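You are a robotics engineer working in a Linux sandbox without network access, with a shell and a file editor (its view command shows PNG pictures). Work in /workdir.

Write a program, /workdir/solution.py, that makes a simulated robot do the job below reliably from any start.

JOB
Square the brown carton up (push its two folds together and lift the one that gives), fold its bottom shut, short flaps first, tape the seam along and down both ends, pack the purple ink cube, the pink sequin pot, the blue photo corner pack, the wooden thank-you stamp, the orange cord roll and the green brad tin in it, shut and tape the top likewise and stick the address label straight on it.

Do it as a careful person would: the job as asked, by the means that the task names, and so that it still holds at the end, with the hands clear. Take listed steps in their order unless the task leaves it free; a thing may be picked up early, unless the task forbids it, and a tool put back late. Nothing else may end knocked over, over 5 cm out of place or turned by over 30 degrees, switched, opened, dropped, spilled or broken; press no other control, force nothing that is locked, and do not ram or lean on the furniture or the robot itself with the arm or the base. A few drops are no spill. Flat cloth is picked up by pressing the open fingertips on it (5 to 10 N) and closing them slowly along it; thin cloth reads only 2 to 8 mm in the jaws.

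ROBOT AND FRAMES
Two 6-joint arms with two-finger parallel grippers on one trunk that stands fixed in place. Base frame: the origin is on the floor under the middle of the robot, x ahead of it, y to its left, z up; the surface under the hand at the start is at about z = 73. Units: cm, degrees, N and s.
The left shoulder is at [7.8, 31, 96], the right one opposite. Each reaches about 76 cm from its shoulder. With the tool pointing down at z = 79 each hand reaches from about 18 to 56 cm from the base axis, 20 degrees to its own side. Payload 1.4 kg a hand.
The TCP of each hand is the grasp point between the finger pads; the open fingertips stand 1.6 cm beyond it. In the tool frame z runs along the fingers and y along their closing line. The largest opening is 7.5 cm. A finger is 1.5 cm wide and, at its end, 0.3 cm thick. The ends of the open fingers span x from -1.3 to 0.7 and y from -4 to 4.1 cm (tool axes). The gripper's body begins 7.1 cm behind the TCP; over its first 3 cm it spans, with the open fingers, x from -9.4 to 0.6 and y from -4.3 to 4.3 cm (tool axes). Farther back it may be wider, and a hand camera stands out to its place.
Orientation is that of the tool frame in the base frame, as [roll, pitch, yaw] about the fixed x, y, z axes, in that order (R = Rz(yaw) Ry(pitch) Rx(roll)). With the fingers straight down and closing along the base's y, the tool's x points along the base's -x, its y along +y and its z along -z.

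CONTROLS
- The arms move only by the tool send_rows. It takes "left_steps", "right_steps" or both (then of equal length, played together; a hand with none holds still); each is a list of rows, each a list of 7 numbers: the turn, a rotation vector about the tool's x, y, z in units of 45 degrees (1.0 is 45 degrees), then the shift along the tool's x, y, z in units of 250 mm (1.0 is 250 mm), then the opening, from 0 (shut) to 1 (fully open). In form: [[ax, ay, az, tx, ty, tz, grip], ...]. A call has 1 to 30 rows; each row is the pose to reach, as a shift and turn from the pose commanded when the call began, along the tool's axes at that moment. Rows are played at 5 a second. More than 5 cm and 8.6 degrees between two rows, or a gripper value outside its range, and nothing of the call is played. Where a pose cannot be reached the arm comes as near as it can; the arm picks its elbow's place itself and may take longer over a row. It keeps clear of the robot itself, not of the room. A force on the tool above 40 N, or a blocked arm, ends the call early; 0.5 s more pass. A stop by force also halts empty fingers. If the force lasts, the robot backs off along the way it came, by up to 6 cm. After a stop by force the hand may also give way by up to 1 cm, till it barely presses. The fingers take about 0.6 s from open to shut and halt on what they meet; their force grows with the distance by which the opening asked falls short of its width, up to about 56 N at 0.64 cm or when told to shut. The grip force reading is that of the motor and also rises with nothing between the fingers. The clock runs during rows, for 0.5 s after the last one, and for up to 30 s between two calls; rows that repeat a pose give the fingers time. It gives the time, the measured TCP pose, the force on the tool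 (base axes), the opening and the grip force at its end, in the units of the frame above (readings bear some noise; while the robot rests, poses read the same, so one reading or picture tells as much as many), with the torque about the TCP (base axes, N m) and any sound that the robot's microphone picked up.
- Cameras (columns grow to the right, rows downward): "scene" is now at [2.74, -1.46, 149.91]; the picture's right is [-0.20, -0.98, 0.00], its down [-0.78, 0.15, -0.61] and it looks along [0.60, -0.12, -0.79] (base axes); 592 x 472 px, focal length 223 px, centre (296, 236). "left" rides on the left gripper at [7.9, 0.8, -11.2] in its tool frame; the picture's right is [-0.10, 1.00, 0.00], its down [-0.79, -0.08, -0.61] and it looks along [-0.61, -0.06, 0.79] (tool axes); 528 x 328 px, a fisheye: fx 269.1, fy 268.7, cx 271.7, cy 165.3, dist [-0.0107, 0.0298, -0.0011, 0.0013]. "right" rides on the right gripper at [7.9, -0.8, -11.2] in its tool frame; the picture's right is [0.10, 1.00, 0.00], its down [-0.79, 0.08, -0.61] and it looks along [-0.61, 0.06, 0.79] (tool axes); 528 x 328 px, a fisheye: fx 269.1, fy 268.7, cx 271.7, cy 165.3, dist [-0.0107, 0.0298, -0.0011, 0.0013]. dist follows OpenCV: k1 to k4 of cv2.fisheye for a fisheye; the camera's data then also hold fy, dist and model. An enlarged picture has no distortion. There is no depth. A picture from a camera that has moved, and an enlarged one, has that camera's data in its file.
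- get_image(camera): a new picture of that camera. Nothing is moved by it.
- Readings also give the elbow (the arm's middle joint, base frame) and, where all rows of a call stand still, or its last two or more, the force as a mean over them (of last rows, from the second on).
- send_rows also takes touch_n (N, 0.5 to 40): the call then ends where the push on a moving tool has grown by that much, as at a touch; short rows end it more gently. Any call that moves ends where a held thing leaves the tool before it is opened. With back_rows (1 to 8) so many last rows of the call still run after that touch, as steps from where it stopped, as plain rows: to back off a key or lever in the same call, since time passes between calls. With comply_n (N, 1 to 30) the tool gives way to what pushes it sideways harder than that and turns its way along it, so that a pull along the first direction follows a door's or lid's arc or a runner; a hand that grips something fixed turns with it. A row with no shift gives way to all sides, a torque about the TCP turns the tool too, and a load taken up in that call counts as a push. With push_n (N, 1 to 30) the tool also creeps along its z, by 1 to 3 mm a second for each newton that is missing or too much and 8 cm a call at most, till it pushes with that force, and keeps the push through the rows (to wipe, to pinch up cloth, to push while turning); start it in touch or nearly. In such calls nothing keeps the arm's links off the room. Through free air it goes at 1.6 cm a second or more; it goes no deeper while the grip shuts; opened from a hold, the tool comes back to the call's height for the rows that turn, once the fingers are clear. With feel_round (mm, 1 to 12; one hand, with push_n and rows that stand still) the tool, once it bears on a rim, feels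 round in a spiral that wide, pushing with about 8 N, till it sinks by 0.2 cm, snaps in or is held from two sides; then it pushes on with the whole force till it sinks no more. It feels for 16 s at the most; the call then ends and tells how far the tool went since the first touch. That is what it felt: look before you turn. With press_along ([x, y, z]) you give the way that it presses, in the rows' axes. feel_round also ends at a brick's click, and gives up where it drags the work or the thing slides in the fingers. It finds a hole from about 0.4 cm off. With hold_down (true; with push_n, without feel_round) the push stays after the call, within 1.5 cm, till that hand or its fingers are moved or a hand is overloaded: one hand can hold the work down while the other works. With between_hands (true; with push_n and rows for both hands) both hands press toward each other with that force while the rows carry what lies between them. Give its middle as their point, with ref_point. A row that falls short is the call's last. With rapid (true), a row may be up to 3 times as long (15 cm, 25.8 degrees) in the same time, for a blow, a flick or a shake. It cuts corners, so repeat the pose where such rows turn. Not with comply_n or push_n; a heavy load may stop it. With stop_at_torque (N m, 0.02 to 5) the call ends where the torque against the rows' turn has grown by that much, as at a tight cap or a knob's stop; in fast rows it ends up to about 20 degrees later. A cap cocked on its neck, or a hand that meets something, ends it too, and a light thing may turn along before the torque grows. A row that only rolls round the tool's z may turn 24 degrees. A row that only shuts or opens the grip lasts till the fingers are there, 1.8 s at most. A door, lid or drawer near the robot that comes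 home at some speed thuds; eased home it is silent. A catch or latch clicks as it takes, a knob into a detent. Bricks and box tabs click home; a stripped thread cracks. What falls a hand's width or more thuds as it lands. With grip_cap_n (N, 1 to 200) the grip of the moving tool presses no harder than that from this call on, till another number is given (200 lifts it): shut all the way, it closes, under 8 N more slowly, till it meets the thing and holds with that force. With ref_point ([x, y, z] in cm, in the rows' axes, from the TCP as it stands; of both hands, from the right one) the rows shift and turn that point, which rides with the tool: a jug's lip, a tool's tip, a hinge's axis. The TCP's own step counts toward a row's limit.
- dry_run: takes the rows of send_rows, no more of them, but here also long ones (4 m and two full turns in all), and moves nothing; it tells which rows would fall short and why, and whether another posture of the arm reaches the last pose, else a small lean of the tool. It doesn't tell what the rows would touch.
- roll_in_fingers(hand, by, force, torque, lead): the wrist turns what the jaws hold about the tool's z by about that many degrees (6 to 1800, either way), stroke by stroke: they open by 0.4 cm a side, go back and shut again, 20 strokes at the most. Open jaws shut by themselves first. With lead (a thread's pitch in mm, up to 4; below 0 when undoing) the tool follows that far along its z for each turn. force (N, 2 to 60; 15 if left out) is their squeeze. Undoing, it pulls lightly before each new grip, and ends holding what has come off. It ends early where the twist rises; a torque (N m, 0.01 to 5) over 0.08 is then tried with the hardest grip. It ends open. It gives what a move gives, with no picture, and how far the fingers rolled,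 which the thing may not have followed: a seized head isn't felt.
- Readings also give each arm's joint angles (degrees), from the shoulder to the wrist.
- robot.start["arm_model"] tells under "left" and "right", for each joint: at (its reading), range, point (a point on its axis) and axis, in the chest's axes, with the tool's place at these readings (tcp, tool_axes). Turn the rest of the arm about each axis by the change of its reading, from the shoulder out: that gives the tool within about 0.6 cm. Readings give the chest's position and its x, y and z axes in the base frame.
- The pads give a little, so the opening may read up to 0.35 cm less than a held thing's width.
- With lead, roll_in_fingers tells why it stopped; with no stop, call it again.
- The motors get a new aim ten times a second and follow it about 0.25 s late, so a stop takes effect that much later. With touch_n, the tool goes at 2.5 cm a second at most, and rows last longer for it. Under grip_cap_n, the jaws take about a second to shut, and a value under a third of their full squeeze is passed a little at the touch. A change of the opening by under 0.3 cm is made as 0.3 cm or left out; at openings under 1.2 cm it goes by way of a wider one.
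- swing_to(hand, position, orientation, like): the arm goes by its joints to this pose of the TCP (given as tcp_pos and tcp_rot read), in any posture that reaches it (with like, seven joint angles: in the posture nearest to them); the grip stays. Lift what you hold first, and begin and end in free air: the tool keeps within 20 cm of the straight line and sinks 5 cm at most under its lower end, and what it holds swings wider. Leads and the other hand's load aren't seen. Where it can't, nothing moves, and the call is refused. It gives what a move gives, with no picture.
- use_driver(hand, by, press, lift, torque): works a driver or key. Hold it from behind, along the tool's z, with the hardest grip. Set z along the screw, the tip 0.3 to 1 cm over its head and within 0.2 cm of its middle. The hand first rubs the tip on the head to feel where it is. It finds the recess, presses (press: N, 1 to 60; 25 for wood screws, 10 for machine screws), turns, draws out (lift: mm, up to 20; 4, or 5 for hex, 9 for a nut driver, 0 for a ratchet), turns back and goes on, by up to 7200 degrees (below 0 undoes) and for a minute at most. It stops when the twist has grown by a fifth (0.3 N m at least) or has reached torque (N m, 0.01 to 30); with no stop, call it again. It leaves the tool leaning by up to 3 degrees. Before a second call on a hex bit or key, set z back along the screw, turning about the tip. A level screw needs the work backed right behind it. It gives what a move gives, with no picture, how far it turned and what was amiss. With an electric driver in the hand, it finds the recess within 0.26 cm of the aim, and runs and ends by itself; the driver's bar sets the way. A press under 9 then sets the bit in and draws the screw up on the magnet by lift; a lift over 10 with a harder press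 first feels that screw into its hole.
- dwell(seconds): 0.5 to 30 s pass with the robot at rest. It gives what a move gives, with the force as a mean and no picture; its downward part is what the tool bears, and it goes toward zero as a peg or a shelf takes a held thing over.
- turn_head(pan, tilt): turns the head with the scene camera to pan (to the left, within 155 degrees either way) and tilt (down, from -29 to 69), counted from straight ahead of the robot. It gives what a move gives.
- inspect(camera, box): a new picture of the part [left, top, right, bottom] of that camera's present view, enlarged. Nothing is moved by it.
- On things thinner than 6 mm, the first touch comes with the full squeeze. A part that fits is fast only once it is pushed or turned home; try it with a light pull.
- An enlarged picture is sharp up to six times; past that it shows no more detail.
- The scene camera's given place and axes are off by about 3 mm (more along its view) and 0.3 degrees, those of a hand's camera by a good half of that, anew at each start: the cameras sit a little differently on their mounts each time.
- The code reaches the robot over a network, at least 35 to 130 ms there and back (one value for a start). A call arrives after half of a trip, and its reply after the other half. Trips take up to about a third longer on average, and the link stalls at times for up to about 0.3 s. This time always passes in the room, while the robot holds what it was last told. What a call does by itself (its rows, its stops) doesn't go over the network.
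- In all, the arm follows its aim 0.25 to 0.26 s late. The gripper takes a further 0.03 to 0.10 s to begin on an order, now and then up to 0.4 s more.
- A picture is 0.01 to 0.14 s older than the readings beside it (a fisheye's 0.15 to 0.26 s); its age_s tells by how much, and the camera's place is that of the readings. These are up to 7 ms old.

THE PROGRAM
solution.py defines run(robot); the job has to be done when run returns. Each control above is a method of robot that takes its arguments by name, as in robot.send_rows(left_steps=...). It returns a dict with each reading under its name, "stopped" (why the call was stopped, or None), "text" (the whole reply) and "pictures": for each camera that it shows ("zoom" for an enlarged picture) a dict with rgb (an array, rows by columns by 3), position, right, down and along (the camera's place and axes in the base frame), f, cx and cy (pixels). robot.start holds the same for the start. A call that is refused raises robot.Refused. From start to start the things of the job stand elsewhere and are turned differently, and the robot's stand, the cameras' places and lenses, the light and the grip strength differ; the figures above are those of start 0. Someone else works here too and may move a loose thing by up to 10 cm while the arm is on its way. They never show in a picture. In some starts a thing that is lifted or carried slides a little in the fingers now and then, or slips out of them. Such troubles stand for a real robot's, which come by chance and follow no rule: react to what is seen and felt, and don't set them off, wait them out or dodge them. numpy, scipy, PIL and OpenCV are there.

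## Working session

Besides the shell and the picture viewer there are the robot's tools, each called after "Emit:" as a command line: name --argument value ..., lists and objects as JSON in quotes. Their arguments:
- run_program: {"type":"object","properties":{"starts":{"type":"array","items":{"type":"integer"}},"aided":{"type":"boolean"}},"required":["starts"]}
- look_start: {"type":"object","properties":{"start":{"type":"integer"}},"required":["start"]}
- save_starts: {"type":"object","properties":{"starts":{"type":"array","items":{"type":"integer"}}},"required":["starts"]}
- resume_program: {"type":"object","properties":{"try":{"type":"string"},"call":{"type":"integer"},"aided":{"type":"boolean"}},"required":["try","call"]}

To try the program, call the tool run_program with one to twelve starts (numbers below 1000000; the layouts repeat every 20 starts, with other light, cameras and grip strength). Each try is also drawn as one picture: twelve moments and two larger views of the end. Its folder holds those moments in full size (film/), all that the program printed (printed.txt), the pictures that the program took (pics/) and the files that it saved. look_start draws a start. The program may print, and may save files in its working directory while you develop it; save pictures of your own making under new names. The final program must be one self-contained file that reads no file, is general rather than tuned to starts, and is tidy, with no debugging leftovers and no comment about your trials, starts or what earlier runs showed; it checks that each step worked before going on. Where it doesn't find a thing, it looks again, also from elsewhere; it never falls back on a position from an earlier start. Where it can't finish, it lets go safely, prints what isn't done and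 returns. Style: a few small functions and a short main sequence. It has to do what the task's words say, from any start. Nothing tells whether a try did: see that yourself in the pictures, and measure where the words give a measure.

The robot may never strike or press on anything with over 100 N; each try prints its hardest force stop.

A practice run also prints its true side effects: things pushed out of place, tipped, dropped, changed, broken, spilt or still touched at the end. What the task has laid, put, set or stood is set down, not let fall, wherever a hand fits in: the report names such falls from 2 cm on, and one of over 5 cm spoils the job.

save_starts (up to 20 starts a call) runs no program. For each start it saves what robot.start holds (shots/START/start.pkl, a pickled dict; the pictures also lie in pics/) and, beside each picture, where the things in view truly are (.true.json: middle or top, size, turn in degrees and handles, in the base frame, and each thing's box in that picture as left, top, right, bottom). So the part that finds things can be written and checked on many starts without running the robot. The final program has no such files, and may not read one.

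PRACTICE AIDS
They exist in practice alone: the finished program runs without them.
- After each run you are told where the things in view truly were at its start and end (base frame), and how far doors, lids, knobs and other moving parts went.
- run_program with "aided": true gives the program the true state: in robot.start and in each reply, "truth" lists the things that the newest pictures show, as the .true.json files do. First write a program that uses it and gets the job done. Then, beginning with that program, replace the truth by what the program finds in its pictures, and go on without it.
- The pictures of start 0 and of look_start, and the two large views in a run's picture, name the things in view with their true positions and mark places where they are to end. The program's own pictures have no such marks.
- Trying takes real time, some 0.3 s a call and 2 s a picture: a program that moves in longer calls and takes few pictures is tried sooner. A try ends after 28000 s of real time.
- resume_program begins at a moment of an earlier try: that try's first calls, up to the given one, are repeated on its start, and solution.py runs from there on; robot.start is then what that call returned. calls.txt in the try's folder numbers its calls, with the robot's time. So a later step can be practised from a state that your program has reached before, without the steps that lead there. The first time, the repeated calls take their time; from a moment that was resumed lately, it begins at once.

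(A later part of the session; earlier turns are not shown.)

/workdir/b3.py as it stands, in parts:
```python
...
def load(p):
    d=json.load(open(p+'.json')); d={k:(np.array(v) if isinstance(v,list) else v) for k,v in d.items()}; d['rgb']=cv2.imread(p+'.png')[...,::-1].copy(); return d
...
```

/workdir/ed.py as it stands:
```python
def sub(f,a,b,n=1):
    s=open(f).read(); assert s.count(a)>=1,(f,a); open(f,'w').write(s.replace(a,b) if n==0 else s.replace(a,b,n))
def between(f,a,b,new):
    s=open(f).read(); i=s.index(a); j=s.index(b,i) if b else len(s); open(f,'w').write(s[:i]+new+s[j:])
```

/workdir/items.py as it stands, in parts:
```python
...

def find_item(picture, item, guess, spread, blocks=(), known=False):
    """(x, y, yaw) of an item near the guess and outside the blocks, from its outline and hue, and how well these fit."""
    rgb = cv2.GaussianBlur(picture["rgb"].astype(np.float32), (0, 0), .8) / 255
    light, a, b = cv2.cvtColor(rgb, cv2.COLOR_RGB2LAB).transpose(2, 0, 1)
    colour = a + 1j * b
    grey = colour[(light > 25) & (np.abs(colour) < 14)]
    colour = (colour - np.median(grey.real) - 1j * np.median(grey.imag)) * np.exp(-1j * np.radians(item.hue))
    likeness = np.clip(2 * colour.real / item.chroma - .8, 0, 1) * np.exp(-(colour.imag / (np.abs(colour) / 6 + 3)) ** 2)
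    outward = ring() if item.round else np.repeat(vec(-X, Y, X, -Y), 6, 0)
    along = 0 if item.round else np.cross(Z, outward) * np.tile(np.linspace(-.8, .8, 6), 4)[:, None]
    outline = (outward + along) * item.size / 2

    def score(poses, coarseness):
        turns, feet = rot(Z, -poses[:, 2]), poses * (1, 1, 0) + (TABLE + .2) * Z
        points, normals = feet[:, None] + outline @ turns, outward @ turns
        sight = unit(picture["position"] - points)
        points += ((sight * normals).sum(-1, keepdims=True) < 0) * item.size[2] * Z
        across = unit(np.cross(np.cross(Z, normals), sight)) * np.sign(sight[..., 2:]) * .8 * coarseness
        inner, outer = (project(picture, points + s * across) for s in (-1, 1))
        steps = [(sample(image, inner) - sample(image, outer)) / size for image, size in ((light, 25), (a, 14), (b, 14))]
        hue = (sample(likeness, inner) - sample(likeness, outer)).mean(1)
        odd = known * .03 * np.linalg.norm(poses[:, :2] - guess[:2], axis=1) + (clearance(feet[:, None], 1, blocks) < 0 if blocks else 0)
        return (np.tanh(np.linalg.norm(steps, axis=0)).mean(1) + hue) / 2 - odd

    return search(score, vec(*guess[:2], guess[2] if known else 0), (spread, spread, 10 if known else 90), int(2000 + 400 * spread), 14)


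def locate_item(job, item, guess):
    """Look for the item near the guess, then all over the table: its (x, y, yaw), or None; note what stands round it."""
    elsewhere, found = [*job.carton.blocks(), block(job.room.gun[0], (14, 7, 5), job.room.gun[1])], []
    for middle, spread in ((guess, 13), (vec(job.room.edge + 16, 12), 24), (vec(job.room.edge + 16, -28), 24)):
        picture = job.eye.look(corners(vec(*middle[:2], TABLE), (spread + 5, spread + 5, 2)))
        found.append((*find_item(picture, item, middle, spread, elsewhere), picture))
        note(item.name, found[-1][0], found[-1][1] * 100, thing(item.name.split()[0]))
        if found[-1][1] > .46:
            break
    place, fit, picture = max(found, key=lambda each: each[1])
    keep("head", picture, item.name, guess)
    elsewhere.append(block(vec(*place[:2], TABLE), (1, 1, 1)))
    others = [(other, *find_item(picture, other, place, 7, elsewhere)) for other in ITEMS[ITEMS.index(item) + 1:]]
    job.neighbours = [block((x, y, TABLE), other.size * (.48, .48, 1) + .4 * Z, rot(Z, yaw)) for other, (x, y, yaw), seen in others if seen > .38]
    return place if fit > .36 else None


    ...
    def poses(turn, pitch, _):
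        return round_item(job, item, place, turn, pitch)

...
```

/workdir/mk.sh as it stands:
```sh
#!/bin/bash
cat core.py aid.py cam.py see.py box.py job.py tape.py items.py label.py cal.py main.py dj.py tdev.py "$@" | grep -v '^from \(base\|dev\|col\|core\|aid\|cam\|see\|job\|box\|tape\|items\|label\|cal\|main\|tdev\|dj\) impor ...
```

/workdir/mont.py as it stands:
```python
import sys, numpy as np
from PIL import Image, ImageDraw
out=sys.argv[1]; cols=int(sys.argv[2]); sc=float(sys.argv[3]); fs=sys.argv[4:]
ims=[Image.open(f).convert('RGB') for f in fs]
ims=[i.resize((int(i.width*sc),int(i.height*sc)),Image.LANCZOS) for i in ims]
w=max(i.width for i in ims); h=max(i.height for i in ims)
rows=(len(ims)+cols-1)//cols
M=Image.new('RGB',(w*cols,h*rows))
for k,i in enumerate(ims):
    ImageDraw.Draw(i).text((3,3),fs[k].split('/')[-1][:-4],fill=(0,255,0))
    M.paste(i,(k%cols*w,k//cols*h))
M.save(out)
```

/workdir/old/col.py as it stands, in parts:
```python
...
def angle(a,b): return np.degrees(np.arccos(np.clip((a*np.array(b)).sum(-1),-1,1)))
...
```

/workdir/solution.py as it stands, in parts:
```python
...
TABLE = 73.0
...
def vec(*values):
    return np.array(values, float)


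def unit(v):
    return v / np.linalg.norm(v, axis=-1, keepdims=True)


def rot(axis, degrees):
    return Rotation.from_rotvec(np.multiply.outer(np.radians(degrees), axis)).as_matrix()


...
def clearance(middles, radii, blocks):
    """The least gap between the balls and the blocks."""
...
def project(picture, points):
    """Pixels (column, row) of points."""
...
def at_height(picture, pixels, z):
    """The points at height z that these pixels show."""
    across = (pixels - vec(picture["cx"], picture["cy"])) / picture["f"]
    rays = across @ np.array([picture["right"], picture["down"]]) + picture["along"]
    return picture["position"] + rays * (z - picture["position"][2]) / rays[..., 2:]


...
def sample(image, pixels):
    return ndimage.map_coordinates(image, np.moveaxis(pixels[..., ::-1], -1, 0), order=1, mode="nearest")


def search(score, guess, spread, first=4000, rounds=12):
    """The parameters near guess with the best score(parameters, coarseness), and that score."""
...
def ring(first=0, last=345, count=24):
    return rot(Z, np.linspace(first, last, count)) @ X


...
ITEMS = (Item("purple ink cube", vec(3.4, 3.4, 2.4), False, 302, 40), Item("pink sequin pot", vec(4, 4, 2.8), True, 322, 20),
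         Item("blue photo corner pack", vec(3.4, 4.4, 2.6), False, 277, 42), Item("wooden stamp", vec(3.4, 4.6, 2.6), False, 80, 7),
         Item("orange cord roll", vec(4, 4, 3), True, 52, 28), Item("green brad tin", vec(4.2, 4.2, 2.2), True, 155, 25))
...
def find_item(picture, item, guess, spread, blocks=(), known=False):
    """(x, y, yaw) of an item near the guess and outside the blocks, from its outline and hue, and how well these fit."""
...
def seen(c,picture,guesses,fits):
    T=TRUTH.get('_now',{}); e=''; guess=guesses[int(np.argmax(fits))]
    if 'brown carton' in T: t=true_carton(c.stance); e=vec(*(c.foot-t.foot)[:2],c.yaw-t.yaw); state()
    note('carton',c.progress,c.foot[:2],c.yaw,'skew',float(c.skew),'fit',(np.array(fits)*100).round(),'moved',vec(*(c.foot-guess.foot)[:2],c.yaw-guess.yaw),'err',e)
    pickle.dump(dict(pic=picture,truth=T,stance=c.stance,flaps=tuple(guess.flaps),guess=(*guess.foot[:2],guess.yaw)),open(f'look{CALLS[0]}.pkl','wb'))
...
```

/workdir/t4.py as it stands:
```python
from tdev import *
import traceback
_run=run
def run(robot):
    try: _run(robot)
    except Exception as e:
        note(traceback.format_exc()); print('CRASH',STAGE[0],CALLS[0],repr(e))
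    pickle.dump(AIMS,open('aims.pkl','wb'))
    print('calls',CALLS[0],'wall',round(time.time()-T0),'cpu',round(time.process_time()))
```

```bash
cd /workdir; sed -n 228,345p runs/101_start16/log.txt | cut -c1-215 | grep -v "^\[4[01][0-9]\] [-0-9]\|^\[39[0-9]\] [-0-9]\|^\[4[23][0-9]\] [-0-9]"; nproc
```

```text
[392] ==== quarter_turn wall 1952 cpu 25
[392] easiest left (55, -12) margin 19.0 gap 3.2
[392] easiest right (45, 50) margin 15.0 gap 6.4
[413]  C[40.6, -14.3, 88.5] yaw-42 tilt180 w 90.0
[413] carton (3, 0) [ 41.  -14.8] 47.2 skew 2.7 fit [86. 49. 60.] moved [-0.  -0.   1.2] err [ 0.4 -0.5 -0.8]
[413] ==== quarter_turn wall 2060 cpu 27
[413] easiest left (45, -25) margin 7.0 gap 1.4
[413] easiest right (45, 50) margin 25.0 gap 4.4
[435]  C[48.9, -23.6, 78.2] yaw-85 tilt90 rbf=90 w 88.1
[435] carton (4, 0) [ 41.6 -24.9] 4.8 skew 1.8 fit [85. 70.] moved [-0.4  0.1 -2.2] err [ 0.3 -0.6 -0.2]
[435] ==== pack_all wall 2168 cpu 29
[435] ==== pack wall 2168 cpu 29
[436] purple ink cube [30.4 11.3 -6.2] 82.1 [29.9, 11.1, 74.6] yaw 85.0 tilt 0 z [73.4, 75.8]
[436] easiest right (0, 0, 2.6) margin 26.0 gap 1.7
[437]  C[48.9, -23.6, 78.2] yaw-85 tilt90 rbf=90 w 88.1
[437] carton (4, 0) [ 41.6 -24.9] 5.0 skew 1.5 fit [85.] moved [0.  0.  0.1] err [ 0.4 -0.6 -0. ]
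[437] easiest right (0, 0, 2.6) margin 26.0 gap 1.7
[440] hover [31.1 11.  -5.7] 79.1 [29.9, 11.1, 74.6] yaw 85.0 tilt 0 z [73.4, 75.8]
[444] took 3.4 [29.8, 11.2, 79.0] yaw 83.0 tilt 1 z [77.8, 80.2]
[446] STOPPED stopped in row 8 (right hand): the force on the tool changed by as much as was asked; the commanded pose now lies on the row's line, as far along as the tool got
[446] set [ 1.6 -0.1  0.2] [ 0.2  0.4 -0.3] [45.6, -17.5, 76.9] yaw 4.0 tilt 33 z [74.6, 79.2] C[50.0, -23.3, 78.2] -84.0 90 f90 b90
[449] left it [46.1, -16.7, 74.9] yaw 9.0 tilt 0 z [73.7, 76.1]
[450] ==== pack wall 2268 cpu 31
[451] pink sequin pot [30.4 18.5 20.6] 68.3 [30.0, 18.6, 74.8] yaw 90.0 tilt 0 z [73.4, 76.2]
[451] easiest right (30, 20, 2.6) margin 30.0 gap 1.8
[452]  C[50.0, -23.3, 78.2] yaw-84 tilt90 w 88.1
[452] carton (4, 0) [ 42.8 -24.8] 7.0 skew 1.2 fit [86.] moved [1.2 0.1 2. ] err [ 0.4 -0.7  1. ]
[452] easiest right (30, 20, 2.6) margin 30.0 gap 1.8
[456] hover [32.8 21.6 32.7] 35.2 [30.0, 18.6, 74.8] yaw 90.0 tilt 0 z [73.4, 76.2]
[456] REACH right 4 5 [32.5 21.1 78.4] [64. 83. 13. 62. 95. 14.]
[457] STOPPED ["right hand out of reach, approached as far as the arm can: row 4 (row 4: the arm can't take that pose from this posture; short by 0.4 cm and 0.0 degrees)"]
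[457] REACH right 2 3 [32.5 21.1 75.4] [64. 84. 19. 56. 95. 14.]
[458] STOPPED stopped in row 2 (right hand): the force on the tool changed by as much as was asked; the commanded pose now lies on the row's line, as far along as the tool got
[458] REACH right 4 5 [32.2 21.1 83.3] [64. 77. 13. 67. 94. 14.]
[459] STOPPED ["right hand out of reach, approached as far as the arm can: row 2 (row 2: the arm can't take that pose from this posture; short by 0.8 cm and 0.0 degrees)"]
[459] took 6.6 [30.0, 18.6, 74.8] yaw 90.0 tilt 0 z [73.4, 76.2]
[459] REACH right 0 37 [32.1 20.9 80. ] [64. 79. 18. 61. 94. 14.]
[462] pink sequin pot [30.4 18.5 18. ] 66.6 [30.0, 18.6, 74.8] yaw 90.0 tilt 0 z [73.4, 76.2]
[462] easiest right (30, 20, 2.6) margin 29.0 gap 1.8
[463]  C[50.0, -23.3, 78.2] yaw-84 tilt90 w 88.1
[463] carton (4, 0) [ 42.9 -24.8] 6.4 skew 1.7 fit [86.] moved [ 0.1  0.  -0.6] err [ 0.5 -0.7  0.4]
[463] easiest right (30, 20, 2.6) margin 29.0 gap 1.8
[466] hover [32.7 21.5 30. ] 31.0 [30.0, 18.6, 74.8] yaw 90.0 tilt 0 z [73.4, 76.2]
[468] pink sequin pot [30.4 18.5 33.2] 66.6 [30.0, 18.6, 74.8] yaw 90.0 tilt 0 z [73.4, 76.2]
[468] easiest right (15, 20, 2.6) margin 29.0 gap 1.8
[469]  C[50.0, -23.3, 78.2] yaw-84 tilt90 w 88.1
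[469] carton (4, 0) [ 42.8 -24.8] 6.9 skew 1.3 fit [84.] moved [-0.1  0.   0.5] err [ 0.4 -0.7  0.9]
[469] easiest right (15, 20, 2.6) margin 29.0 gap 1.8
[472] hover [32.9 21.6 44.4] 28.1 [30.0, 18.6, 74.8] yaw 90.0 tilt 0 z [73.4, 76.2]
[474] pink sequin pot [ 30.4  18.5 -72.1] 65.2 [30.0, 18.6, 74.8] yaw 90.0 tilt 0 z [73.4, 76.2]
[474] easiest right (-180, 20, 2.6) margin 18.0 gap 1.8
[475]  C[50.0, -23.3, 78.2] yaw-84 tilt90 w 88.1
[475] carton (4, 0) [ 42.7 -24.6] 5.9 skew 2.0 fit [87.] moved [-0.   0.2 -0.9] err [ 0.3 -0.5 -0.1]
[475] easiest right (-180, 20, 2.6) margin 18.0 gap 1.8
[478] hover [ 29.   22.3 -71.5] 25.2 [30.0, 18.6, 74.8] yaw 90.0 tilt 0 z [73.4, 76.2]
[481] pink sequin pot [ 30.4  18.5 -11.5] 65.4 [30.0, 18.6, 74.8] yaw 90.0 tilt 0 z [73.4, 76.2]
[481] easiest right (60, 20, 2.6) margin 29.0 gap 1.8
[482]  C[50.0, -23.3, 78.2] yaw-84 tilt90 w 88.1
[482] carton (4, 0) [ 42.8 -24.8] 6.8 skew 1.3 fit [86.] moved [ 0.1 -0.2  0.8] err [ 0.4 -0.7  0.8]
[482] easiest right (60, 20, 2.6) margin 29.0 gap 1.8
[485] hover [32.6 21.6 -9. ] 22.3 [30.0, 18.6, 74.8] yaw 90.0 tilt 0 z [73.4, 76.2]
[487] pink sequin pot [ 30.4  18.5 -27.1] 66.4 [30.0, 18.6, 74.8] yaw 90.0 tilt 0 z [73.4, 76.2]
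[487] easiest right (75, 20, 2.6) margin 29.0 gap 1.8
[488]  C[50.0, -23.3, 78.2] yaw-84 tilt90 w 88.1
[488] carton (4, 0) [ 42.8 -24.8] 6.8 skew 1.6 fit [86.] moved [ 0.  -0.1 -0. ] err [ 0.4 -0.7  0.8]
[488] easiest right (75, 20, 2.6) margin 29.0 gap 1.8
[491] hover [ 32.9  21.5 -31.4] 27.7 [30.0, 18.6, 74.8] yaw 90.0 tilt 0 z [73.4, 76.2]
[493] pink sequin pot [30.5 18.5 17.9] 65.9 [30.0, 18.6, 74.8] yaw 90.0 tilt 0 z [73.4, 76.2]
[493] easiest right (30, 20, 2.6) margin 29.0 gap 1.8
[494]  C[50.0, -23.3, 78.2] yaw-84 tilt90 w 88.1
[494] carton (4, 0) [ 42.8 -24.7] 6.8 skew 1.2 fit [86.] moved [-0.1  0.1  0.1] err [ 0.4 -0.6  0.8]
[494] easiest right (30, 20, 2.6) margin 29.0 gap 1.8
[497] hover [32.9 21.5 14.8] 25.5 [30.0, 18.6, 74.8] yaw 90.0 tilt 0 z [73.4, 76.2]
[499] pink sequin pot [30.4 18.5 17.8] 65.8 [30.0, 18.6, 74.8] yaw 90.0 tilt 0 z [73.4, 76.2]
[499] easiest right (30, 20, 2.6) margin 29.0 gap 1.8
[500]  C[50.0, -23.3, 78.2] yaw-84 tilt90 w 88.1
[500] carton (4, 0) [ 42.9 -24.8] 6.7 skew 1.9 fit [85.] moved [ 0.1 -0.1 -0.1] err [ 0.5 -0.7  0.7]
[500] easiest right (30, 20, 2.6) margin 29.0 gap 1.8
[503] hover [33.  21.7 14.6] 26.9 [30.0, 18.6, 74.8] yaw 90.0 tilt 0 z [73.4, 76.2]
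[507] inside 46.5 -16.8 38.7 [30.0, 18.6, 74.8] yaw 90.0 tilt 0 z [73.4, 76.2]
[507] SETBACK the pink sequin pot is not packed
[507] REACH right 9 10 [ 44.1 -27.7 103.2] [ 20.  25.  68.  89. 110. -75.]
[510] ==== pack wall 2634 cpu 43
[511] pink sequin pot [30.4 18.5 78. ] 66.9 [30.0, 18.6, 74.8] yaw 90.0 tilt 0 z [73.4, 76.2]
[511] easiest right (-30, 20, 2.6) margin 29.0 gap 1.8
[512]  C[50.0, -23.3, 78.2] yaw-84 tilt90 w 88.1
2
```

```bash
cd /workdir; cat v7.py; cat cam.py; python3 - <<'E'
import pickle,cv2,numpy as np
ims=[]
for n in (440,456,466,478):
    d=pickle.load(open(f'runs/101_start16/item{n}.pkl','rb')); ims.append(cv2.resize(d[0]['rgb'],(400,400))[...,::-1])
cv2.imwrite('/tmp/m.png',np.hstack(ims))
E
```

```text
import sys,pickle,glob
exec(open('solution.py').read())
from PIL import Image
def draw_item(f):
    pic,name,place,T=pickle.load(open(f,'rb')); item=[i for i in ITEMS if i.name==name][0]
    seen,fit=find_item(pic,item,place,4); im=pic['rgb'].copy()
    t=[t for k,t in T.items() if name.split()[0] in k and 'size' in t][0]
    for pl,col in ((seen,(0,255,0)),(vec(*t['centre'][:2],t['yaw']+90*(t['size'][0]>t['size'][1]+.3)),(255,0,0))):
        o=ring() if item.round else vec((1,1,0),(1,-1,0),(-1,-1,0),(-1,1,0))
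        P=vec(*pl[:2],TABLE+.4+item.size[2])+(o*item.size/2)@rot(Z,pl[2]).T
        cv2.polylines(im,[project(pic,P).round().astype(np.int32)],True,col,1)
    print(f,seen,round(fit,2),t['centre'],t['yaw']); return im
if __name__=='__main__':
  for i,f in enumerate(sys.argv[1:]): Image.fromarray(draw_item(f)).save(f'/tmp/i{i}.png')
from core import *


# ---------------------------------------------------------------- cameras

def project(picture, points):
    """Pixels (column, row) of points."""
    d = points - picture["position"]
    across, ahead = np.stack([d @ picture["right"], d @ picture["down"]], -1), (d @ picture["along"])[..., None]
    if "dist" not in picture:
        return vec(picture["cx"], picture["cy"]) + picture["f"] * across / ahead
    angle = np.arctan2(np.linalg.norm(across, axis=-1, keepdims=True), ahead)
    radius = angle * np.polyval([*picture["dist"][::-1], 1], angle ** 2)
    return vec(picture["cx"], picture["cy"]) + unit(across) * radius * (picture["f"], picture["fy"])


def carried(picture, old, new):
    """The picture with its camera taken along from an old pose of the hand to a new one."""
    turn = new[1] @ old[1].T
    return dict(picture, position=new[0] + turn @ (picture["position"] - old[0]),
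                **{axis: turn @ picture[axis] for axis in ("right", "down", "along")})


def at_height(picture, pixels, z):
    """The points at height z that these pixels show."""
    across = (pixels - vec(picture["cx"], picture["cy"])) / picture["f"]
    rays = across @ np.array([picture["right"], picture["down"]]) + picture["along"]
    return picture["position"] + rays * (z - picture["position"][2]) / rays[..., 2:]


def corners(middle, half, axes=np.eye(3)):
    return middle + (np.array(list(itertools.product((-1, 1), repeat=3))) * half) @ axes.T


class Eye:
    """The head camera, aimed at the table."""

    def __init__(self, arms, pan, tilt):
        self.arms = arms
        arms.call("turn_head", pan=pan, tilt=tilt)
        self.whole = arms.call("get_image", camera="scene")["pictures"]["scene"]

    def look(self, points):
        """An enlarged picture that holds these points."""
        size = vec(*self.whole["rgb"].shape[1::-1])
        pixels = project(self.whole, points)
        low, high = pixels.min(0), pixels.max(0)
        half = size * np.clip(((high - low) / size).max(), 1 / 6, 1) / 2
        middle = np.clip((low + high) / 2, half, size - half)
        box = np.concatenate([middle - half, middle + half]).round().astype(int).tolist()
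        return self.arms.call("inspect", camera="scene", box=box)["pictures"]["zoom"]
```

View /tmp/m.png

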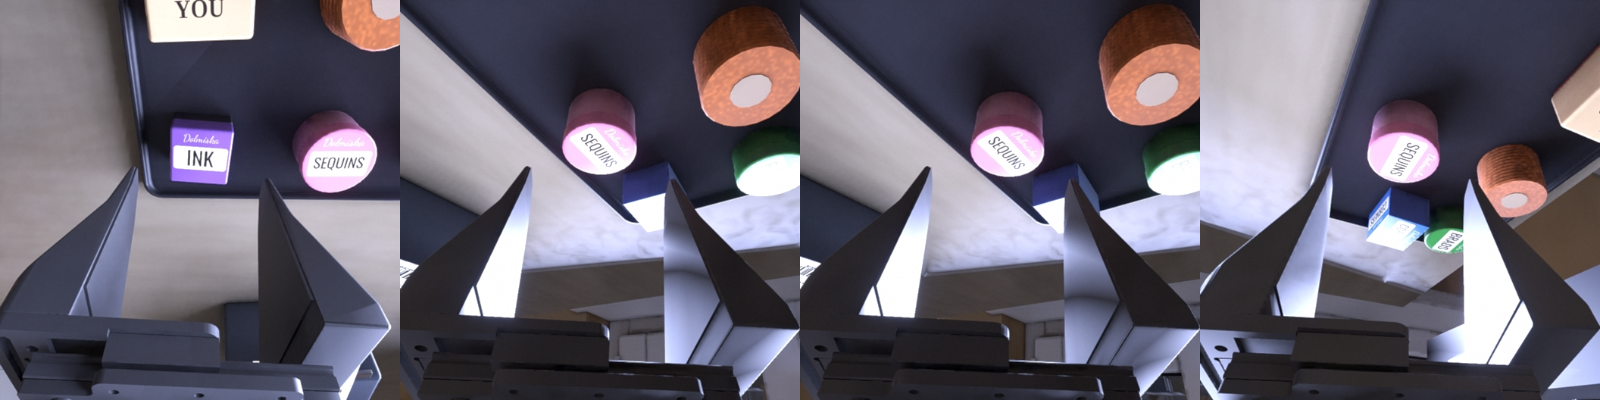

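```bash
cd /workdir; sed -i 's/find_item(pic,item,place,4)/find_item(pic,item,place,4,known=True)/' v7.py; python3 v7.py runs/101_start16/item{440,456,466,478}.pkl; python3 mont.py /tmp/m.png 4 1 /tmp/i{0,1,2,3}.png; grep trim runs/101_start16/log.txt; python3 - <<'E'
import pickle
for n in (440,456,478):
    d=pickle.load(open(f'/workdir/runs/101_start16/item{n}.pkl','rb')); print({k:v for k,v in d[0].items() if k!='rgb'}, d[0]['rgb'].shape)
E
```

```text
runs/101_start16/item440.pkl [31.07 11.01 -5.66] 0.79 [29.9, 11.1, 74.6] 85.0
runs/101_start16/item456.pkl [32.76 21.63 32.73] 0.35 [30.0, 18.6, 74.8] 90.0
runs/101_start16/item466.pkl [32.68 21.49 29.95] 0.31 [30.0, 18.6, 74.8] 90.0
runs/101_start16/item478.pkl [ 28.98  22.32 -71.48] 0.25 [30.0, 18.6, 74.8] 90.0
[48] trim left [-0.   0.6 -0.3 -0.3 -0.  -1.4  0.4 -0.2  0.2 -0.1  0.2 -0.2 -0.2  0.  -0. ] 201 good [24. 12. 20. 13.  7. 11.  3. 12. 11.  6. 15. 17.] 1.4
[88] trim right [ 0.1  0.6  0.3  1.6  0.1 -0.9  1.4 -0.6  0.6  0.3  0.2 -0.1 -0.4  0.  -0. ] 181 good [ 3. 19. 15.  0.  1.  4. 17. 14. 29. 11.  5. 21.] 0.9
{'position': array([22.04022372, 11.3975967 , 92.1378843 ]), 'right': array([ 0.01190511,  0.99987767, -0.00258415]), 'down': array([ 0.79388163, -0.00789529,  0.60804227]), 'along': array([ 0.60792621, -0.00928572, -0.79386583]), 'f': 410.4, 'cx': 267.7, 'cy': 275.9, 'age_s': 0.233} (528, 528, 3)
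{'position': array([23.43989666,  8.63951642, 88.80976237]), 'right': array([-0.82986384,  0.55752079, -0.02570688]), 'down': array([0.28088986, 0.45706281, 0.84400206]), 'along': array([ 0.48218877,  0.69304989, -0.53573285]), 'f': 410.4, 'cx': 267.7, 'cy': 275.9, 'age_s': 0.243} (528, 528, 3)
{'position': array([35.02521325,  7.09022739, 88.7240096 ]), 'right': array([-0.91857949, -0.39368423, -0.03648552]), 'down': array([-0.24345208,  0.4904824 ,  0.8366993 ]), 'along': array([-0.31157619,  0.77748931, -0.54637037]), 'f': 410.4, 'cx': 267.7, 'cy': 275.9, 'age_s': 0.244} (528, 528, 3)
```

View /tmp/m.png

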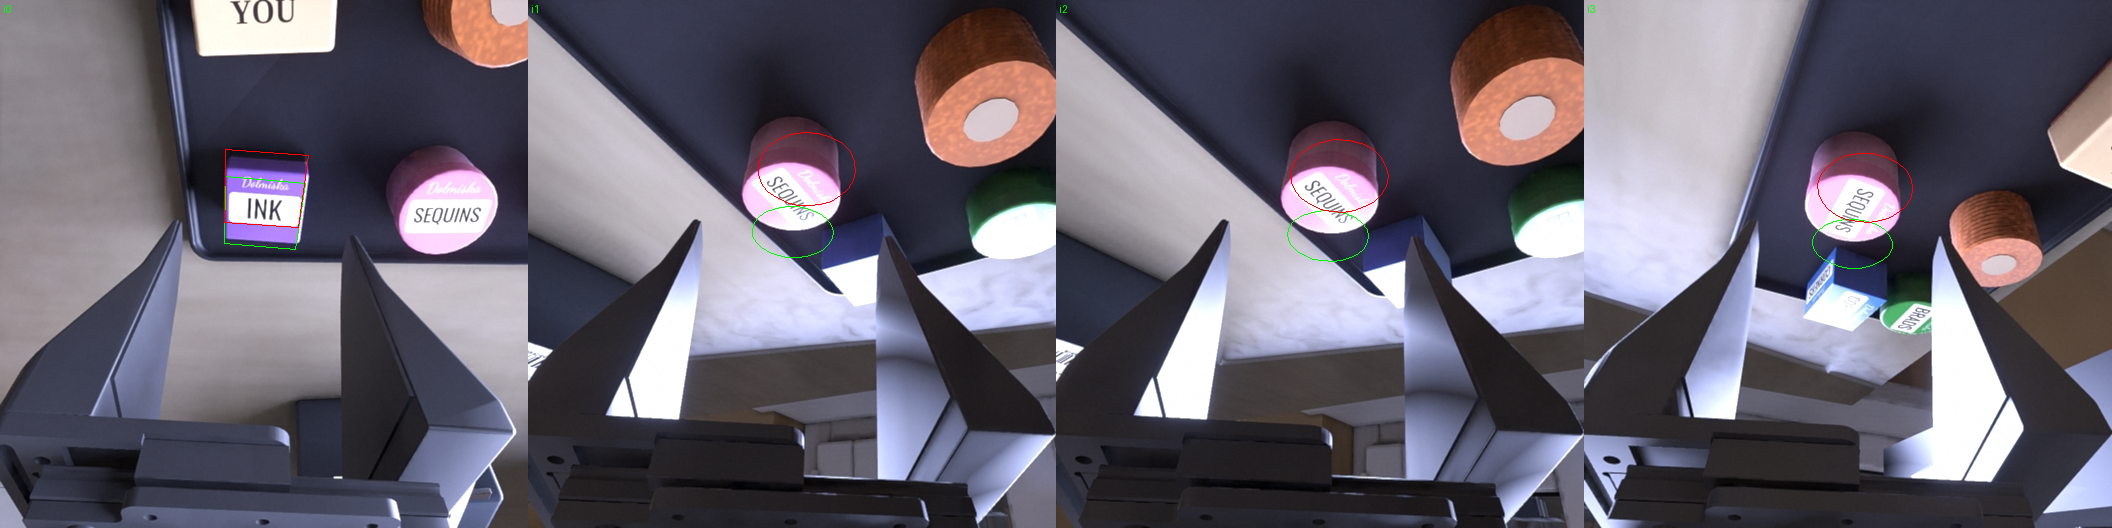

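```bash
cd /workdir; cat b4.py; cat > /tmp/a2.py <<'E'
import os; os.chdir('/workdir')
exec(open('solution.py').read())
pic,name,place,T=pickle.load(open('runs/101_start16/item456.pkl','rb')); item=[i for i in ITEMS if i.name==name][0]
top=at_height(pic,vec(262,196),TABLE+.4+2.8); print(top,place)
print(find_item(pic,item,vec(*top[:2],0),.7,known=True))
rgb = cv2.GaussianBlur(pic["rgb"].astype(np.float32), (0, 0), .8) / 255
light, a, b = cv2.cvtColor(rgb, cv2.COLOR_RGB2LAB).transpose(2, 0, 1)
c=a+1j*b; grey = c[(light > 25) & (np.abs(c) < 14)]; print(np.median(grey.real),np.median(grey.imag))
for p in ((262,225),(225,190),(300,185),(262,130),(230,150),(262,100),(262,250)):
    z=c[p[1],p[0]]-np.median(grey.real)-1j*np.median(grey.imag); print(p,light[p[1],p[0]].round(),abs(z).round(),np.degrees(np.angle(z)).round()%360)
E
python3 /tmp/a2.py
```

```text
from b1 import *
from multiprocessing import Pool
def one(f):
    D=pickle.load(open(f,'rb')); pic,name,place=D[:3]; item=[i for i in ITEMS if i.name==name][0]; place=vec(*place[:3])
    s,fit=find_item(pic,item,place,4,known=True)
    wrong=[(lambda r:r[1]*(1 if np.linalg.norm((r[0]-s)[:2])<.7 else -1))(find_item(pic,item,place+d*vec(cos(a),sin(a),0),4,known=True)) for d in (3.5,7) for a in (0,90,180,270)]
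    return f'{f[5:]} {name[:6]} {fit:.2f} {s-place} wrong {np.array(wrong)}'
with Pool(2) as p:
    for o in p.imap(one,sorted(glob.glob('runs/091*/item*.pkl')+glob.glob('runs/100*/item*.pkl'))[:17]): print(o)
[31.35 19.39 76.2 ] [30.44 18.52 20.57]
(array([31.57, 19.78,  2.09]), np.float64(0.5261663220878817))
3.5625 -3.21875
(262, 225) 99.0 3.0 137.0
(225, 190) 90.0 21.0 327.0
(300, 185) 89.0 24.0 327.0
(262, 130) 24.0 12.0 8.0
(230, 150) 30.0 13.0 359.0
(262, 100) 9.0 2.0 258.0
(262, 250) 19.0 11.0 286.0
```

```bash
cd /workdir; ls runs/*/item*.pkl | wc -l; ls runs/*/head*.pkl | wc -l; cat b1.py | head -30; python3 - <<'E'
from ed import *
between('items.py','def find_item(','def locate_item(','''def find_item(picture, item, guess, spread, blocks=(), known=False):
    """(x, y, yaw, height) of an item near the guess and outside the blocks, from its outline and hue, and how well these fit."""
    rgb = cv2.GaussianBlur(picture["rgb"].astype(np.float32), (0, 0), .8) / 255
    light, a, b = cv2.cvtColor(rgb, cv2.COLOR_RGB2LAB).transpose(2, 0, 1)
    colour = a + 1j * b
    grey = colour[(light > 25) & (np.abs(colour) < 14)]
    colour = (colour - np.median(grey.real) - 1j * np.median(grey.imag)) * np.exp(-1j * np.radians(item.hue))
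    likeness = np.clip(2 * colour.real / item.chroma - .8, 0, 1) * np.exp(-(colour.imag / (np.abs(colour) / 6 + 3)) ** 2)
    outward = ring() if item.round else np.repeat(vec(-X, Y, X, -Y), 6, 0)
    along = 0 if item.round else np.cross(Z, outward) * np.tile(np.linspace(-.8, .8, 6), 4)[:, None]
    outline = (outward + along) * item.size / 2
    guess = vec(*guess[:2], guess[2] * known, .3)

    def score(poses, coarseness):
        turns, feet = rot(Z, -poses[:, 2]), poses[:, [0, 1, 3]] + TABLE * Z
        points, normals = feet[:, None] + outline @ turns, outward @ turns
        sight = unit(picture["position"] - points)
        across = unit(np.cross(np.cross(Z, normals), sight)) * np.sign(sight[..., 2:]) * (.4 if known else .8) * coarseness
        fits = []
        for raised in ((sight * normals).sum(-1, keepdims=True) < 0, 1)[:1 + known]:
            inner, outer = (project(picture, points + raised * item.size[2] * Z + s * across) for s in (-1, 1))
            steps = [(sample(image, inner) - sample(image, outer)) / size for image, size in ((light, 25), (a, 14), (b, 14))]
            fits.append((np.tanh(np.linalg.norm(steps, axis=0)) + sample(likeness, inner) - sample(likeness, outer)).mean(1) / 2)
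        odd = known * .02 * np.linalg.norm((poses - guess) * (1, 1, 0, 1), axis=1) + (clearance(feet[:, None], 1, blocks) < 0 if blocks else 0)
        return np.mean(fits, 0) - odd

    return search(score, guess, (spread, spread, 8, 1.2) if known else (spread, spread, 90, 0), int(2000 + 400 * spread + 4000 * known), 14)


''')
E
./mk.sh t4.py; cat > v8.py <<'E'
import sys,pickle,glob,time
exec(open('solution.py').read())
from PIL import Image
from multiprocessing import Pool
def draw_item(f):
    D=pickle.load(open(f,'rb')); pic,name,place=D[:3]; item=[i for i in ITEMS if i.name==name][0]
    t=time.time(); seen,fit=find_item(pic,item,place,4,known=True); t=time.time()-t; im=pic['rgb'].copy()
    o=ring() if item.round else vec((1,1,0),(1,-1,0),(-1,-1,0),(-1,1,0))
    for h in (0,1):
        P=vec(*seen[:2],TABLE+seen[3]+h*item.size[2])+(o*item.size/2)@rot(Z,seen[2]).T
        cv2.polylines(im,[(project(pic,P)*8).round().astype(np.int32)],True,(0,255,0) if h else (255,255,0),1,cv2.LINE_AA,3)
    c=np.clip(project(pic,P.mean(0)).astype(int),110,418); im=im[c[1]-110:c[1]+110,c[0]-110:c[0]+110]
    return f'{f[5:]} {name[:6]} {seen[:3]-place[:3]} z {seen[3]:.2f} fit {fit:.2f} t {t:.1f}',im
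if __name__=='__main__':
    with Pool(2) as p: R=p.map(draw_item,sys.argv[1:])
    for s,_ in R: print(s)
    ims=[i for _,i in R]; ims+=[ims[0]*0]*(-len(ims)%8)
    Image.fromarray(np.vstack([np.hstack(ims[i:i+8]) for i in range(0,len(ims),8)])).save('/tmp/m.png')
E
python3 v8.py $(ls runs/091*/item*.pkl | head -10) $(ls runs/100*/item*.pkl | head -6) $(ls runs/101*/item*.pkl | head -8)
```

```text
56
17
import sys,pickle,glob
exec(open('solution.py').read())
def cases():
    out=[];seenk=set()
    for f in sorted(glob.glob('runs/*/look*.pkl')):
        d=pickle.load(open(f,'rb')); T=d['truth'] or {}
        if 'brown carton' not in T or 'flaps' not in d: continue
        t=T['brown carton']; st=d['stance']
        if t['tilt']<20 and 'brown carton back wall' in T and T['brown carton back wall']['now']>170: st=0
        TRUTH['_now']=T; c=true_carton(st); fl=tuple(int(round(x/90))*90 for x in d['flaps']) if st in(2,4) else OPEN
        key=(f.split('/')[1].split('_')[1],st,fl,tuple((c.foot/2).round()))
        if key in seenk: continue
        seenk.add(key); out.append((f,d['pic'],c.folded(fl)))
    for i in range(20):
        d=pickle.load(open(f'rooms/r{i}.pkl','rb')); T=d['truth']
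        if 'brown carton' in T: TRUTH['_now']=T; out.append((f'room{i}',d['pic'],true_carton(0)))
    return out
if __name__=='__main__':
  for f,pic,c in cases():
    L,W,Gr=shades(pic)
    if c.stance==0: P=np.array([c.at(x,y,.9) for x in(-9,-3,3,9) for y in(-22,-15,-8,0,7)])
    else:
        Q=panels(c.stance,vec(*c.foot[:2],c.yaw,0,*c.flaps)[None])[0]
        P=np.array([q[0]+(q[1]-q[0])*u+(q[3]-q[0])*v for q in Q for u in(.25,.75) for v in (.3,.7)])
    px=project(pic,P); w=sample(W,px); g=sample(Gr,px); l=sample(L,px)
    print(f[5:32],c.progress,'w',np.percentile(w,(0,20,50,100)),'g',np.percentile(g,(0,50,100)),'l',np.percentile(l,(0,50,100)).round(1),'pic w',np.percentile(W,(20,40)))
091_start1/item261.pkl purple [ 0.6  -2.01 -1.08] z -0.01 fit 0.51 t 0.3
091_start1/item276.pkl purple [-0.37 -1.04 -0.36] z 0.35 fit 0.72 t 0.2
091_start1/item293.pkl pink s [ 0.47 -0.28 -0.46] z 0.66 fit 0.78 t 0.2
091_start1/item310.pkl pink s [-0.31  0.67  9.99] z 0.50 fit 0.78 t 0.4
091_start1/item328.pkl blue p [ 0.33 -0.44 -1.43] z 0.82 fit 0.75 t 0.3
091_start1/item343.pkl wooden [ 0.67 -0.44 -1.2 ] z 0.14 fit 0.81 t 0.2
091_start1/item357.pkl wooden [-0.03  0.05 -0.99] z -0.16 fit 0.67 t 0.2
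091_start1/item373.pkl orange [  0.55  -0.54 -10.4 ] z -0.07 fit 0.88 t 0.2
091_start1/item389.pkl orange [-0.21  0.24  1.43] z -0.03 fit 0.88 t 0.2
091_start1/item405.pkl green  [-0.    0.28 -1.82] z 0.57 fit 0.74 t 0.2
100_start9/item443.pkl purple [-0.62 -0.8  -0.77] z 0.46 fit 0.49 t 0.2
100_start9/item460.pkl purple [ 0.2  -0.24 -0.13] z 0.11 fit 0.79 t 0.2
100_start9/item476.pkl pink s [  0.11   0.18 -10.  ] z 0.48 fit 0.39 t 0.2
100_start9/item483.pkl pink s [ 0.13 -0.25 -4.56] z 0.70 fit 0.50 t 0.2
100_start9/item499.pkl blue p [ 0.05 -0.15  2.14] z 0.58 fit 0.47 t 0.2
100_start9/item506.pkl blue p [ 0.07 -0.13  2.08] z 0.69 fit 0.47 t 0.2
101_start16/item440.pkl purple [ 0.14 -0.21  1.49] z 0.87 fit 0.73 t 0.2
101_start16/item456.pkl pink s [ 0.57  0.49 -5.38] z 1.04 fit 0.56 t 0.2
101_start16/item466.pkl pink s [ 0.34  0.4  -2.18] z 1.07 fit 0.60 t 0.2
101_start16/item472.pkl pink s [ 0.47  0.68 -3.3 ] z 0.98 fit 0.59 t 0.2
101_start16/item478.pkl pink s [-0.28  0.8  -4.8 ] z 1.07 fit 0.67 t 0.2
101_start16/item485.pkl pink s [ 0.29  0.39 -3.98] z 1.23 fit 0.46 t 0.2
101_start16/item491.pkl pink s [ 0.48  0.51 -5.14] z 1.09 fit 0.61 t 0.2
101_start16/item497.pkl pink s [ 0.44  0.41 -3.92] z 1.21 fit 0.54 t 0.2
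```

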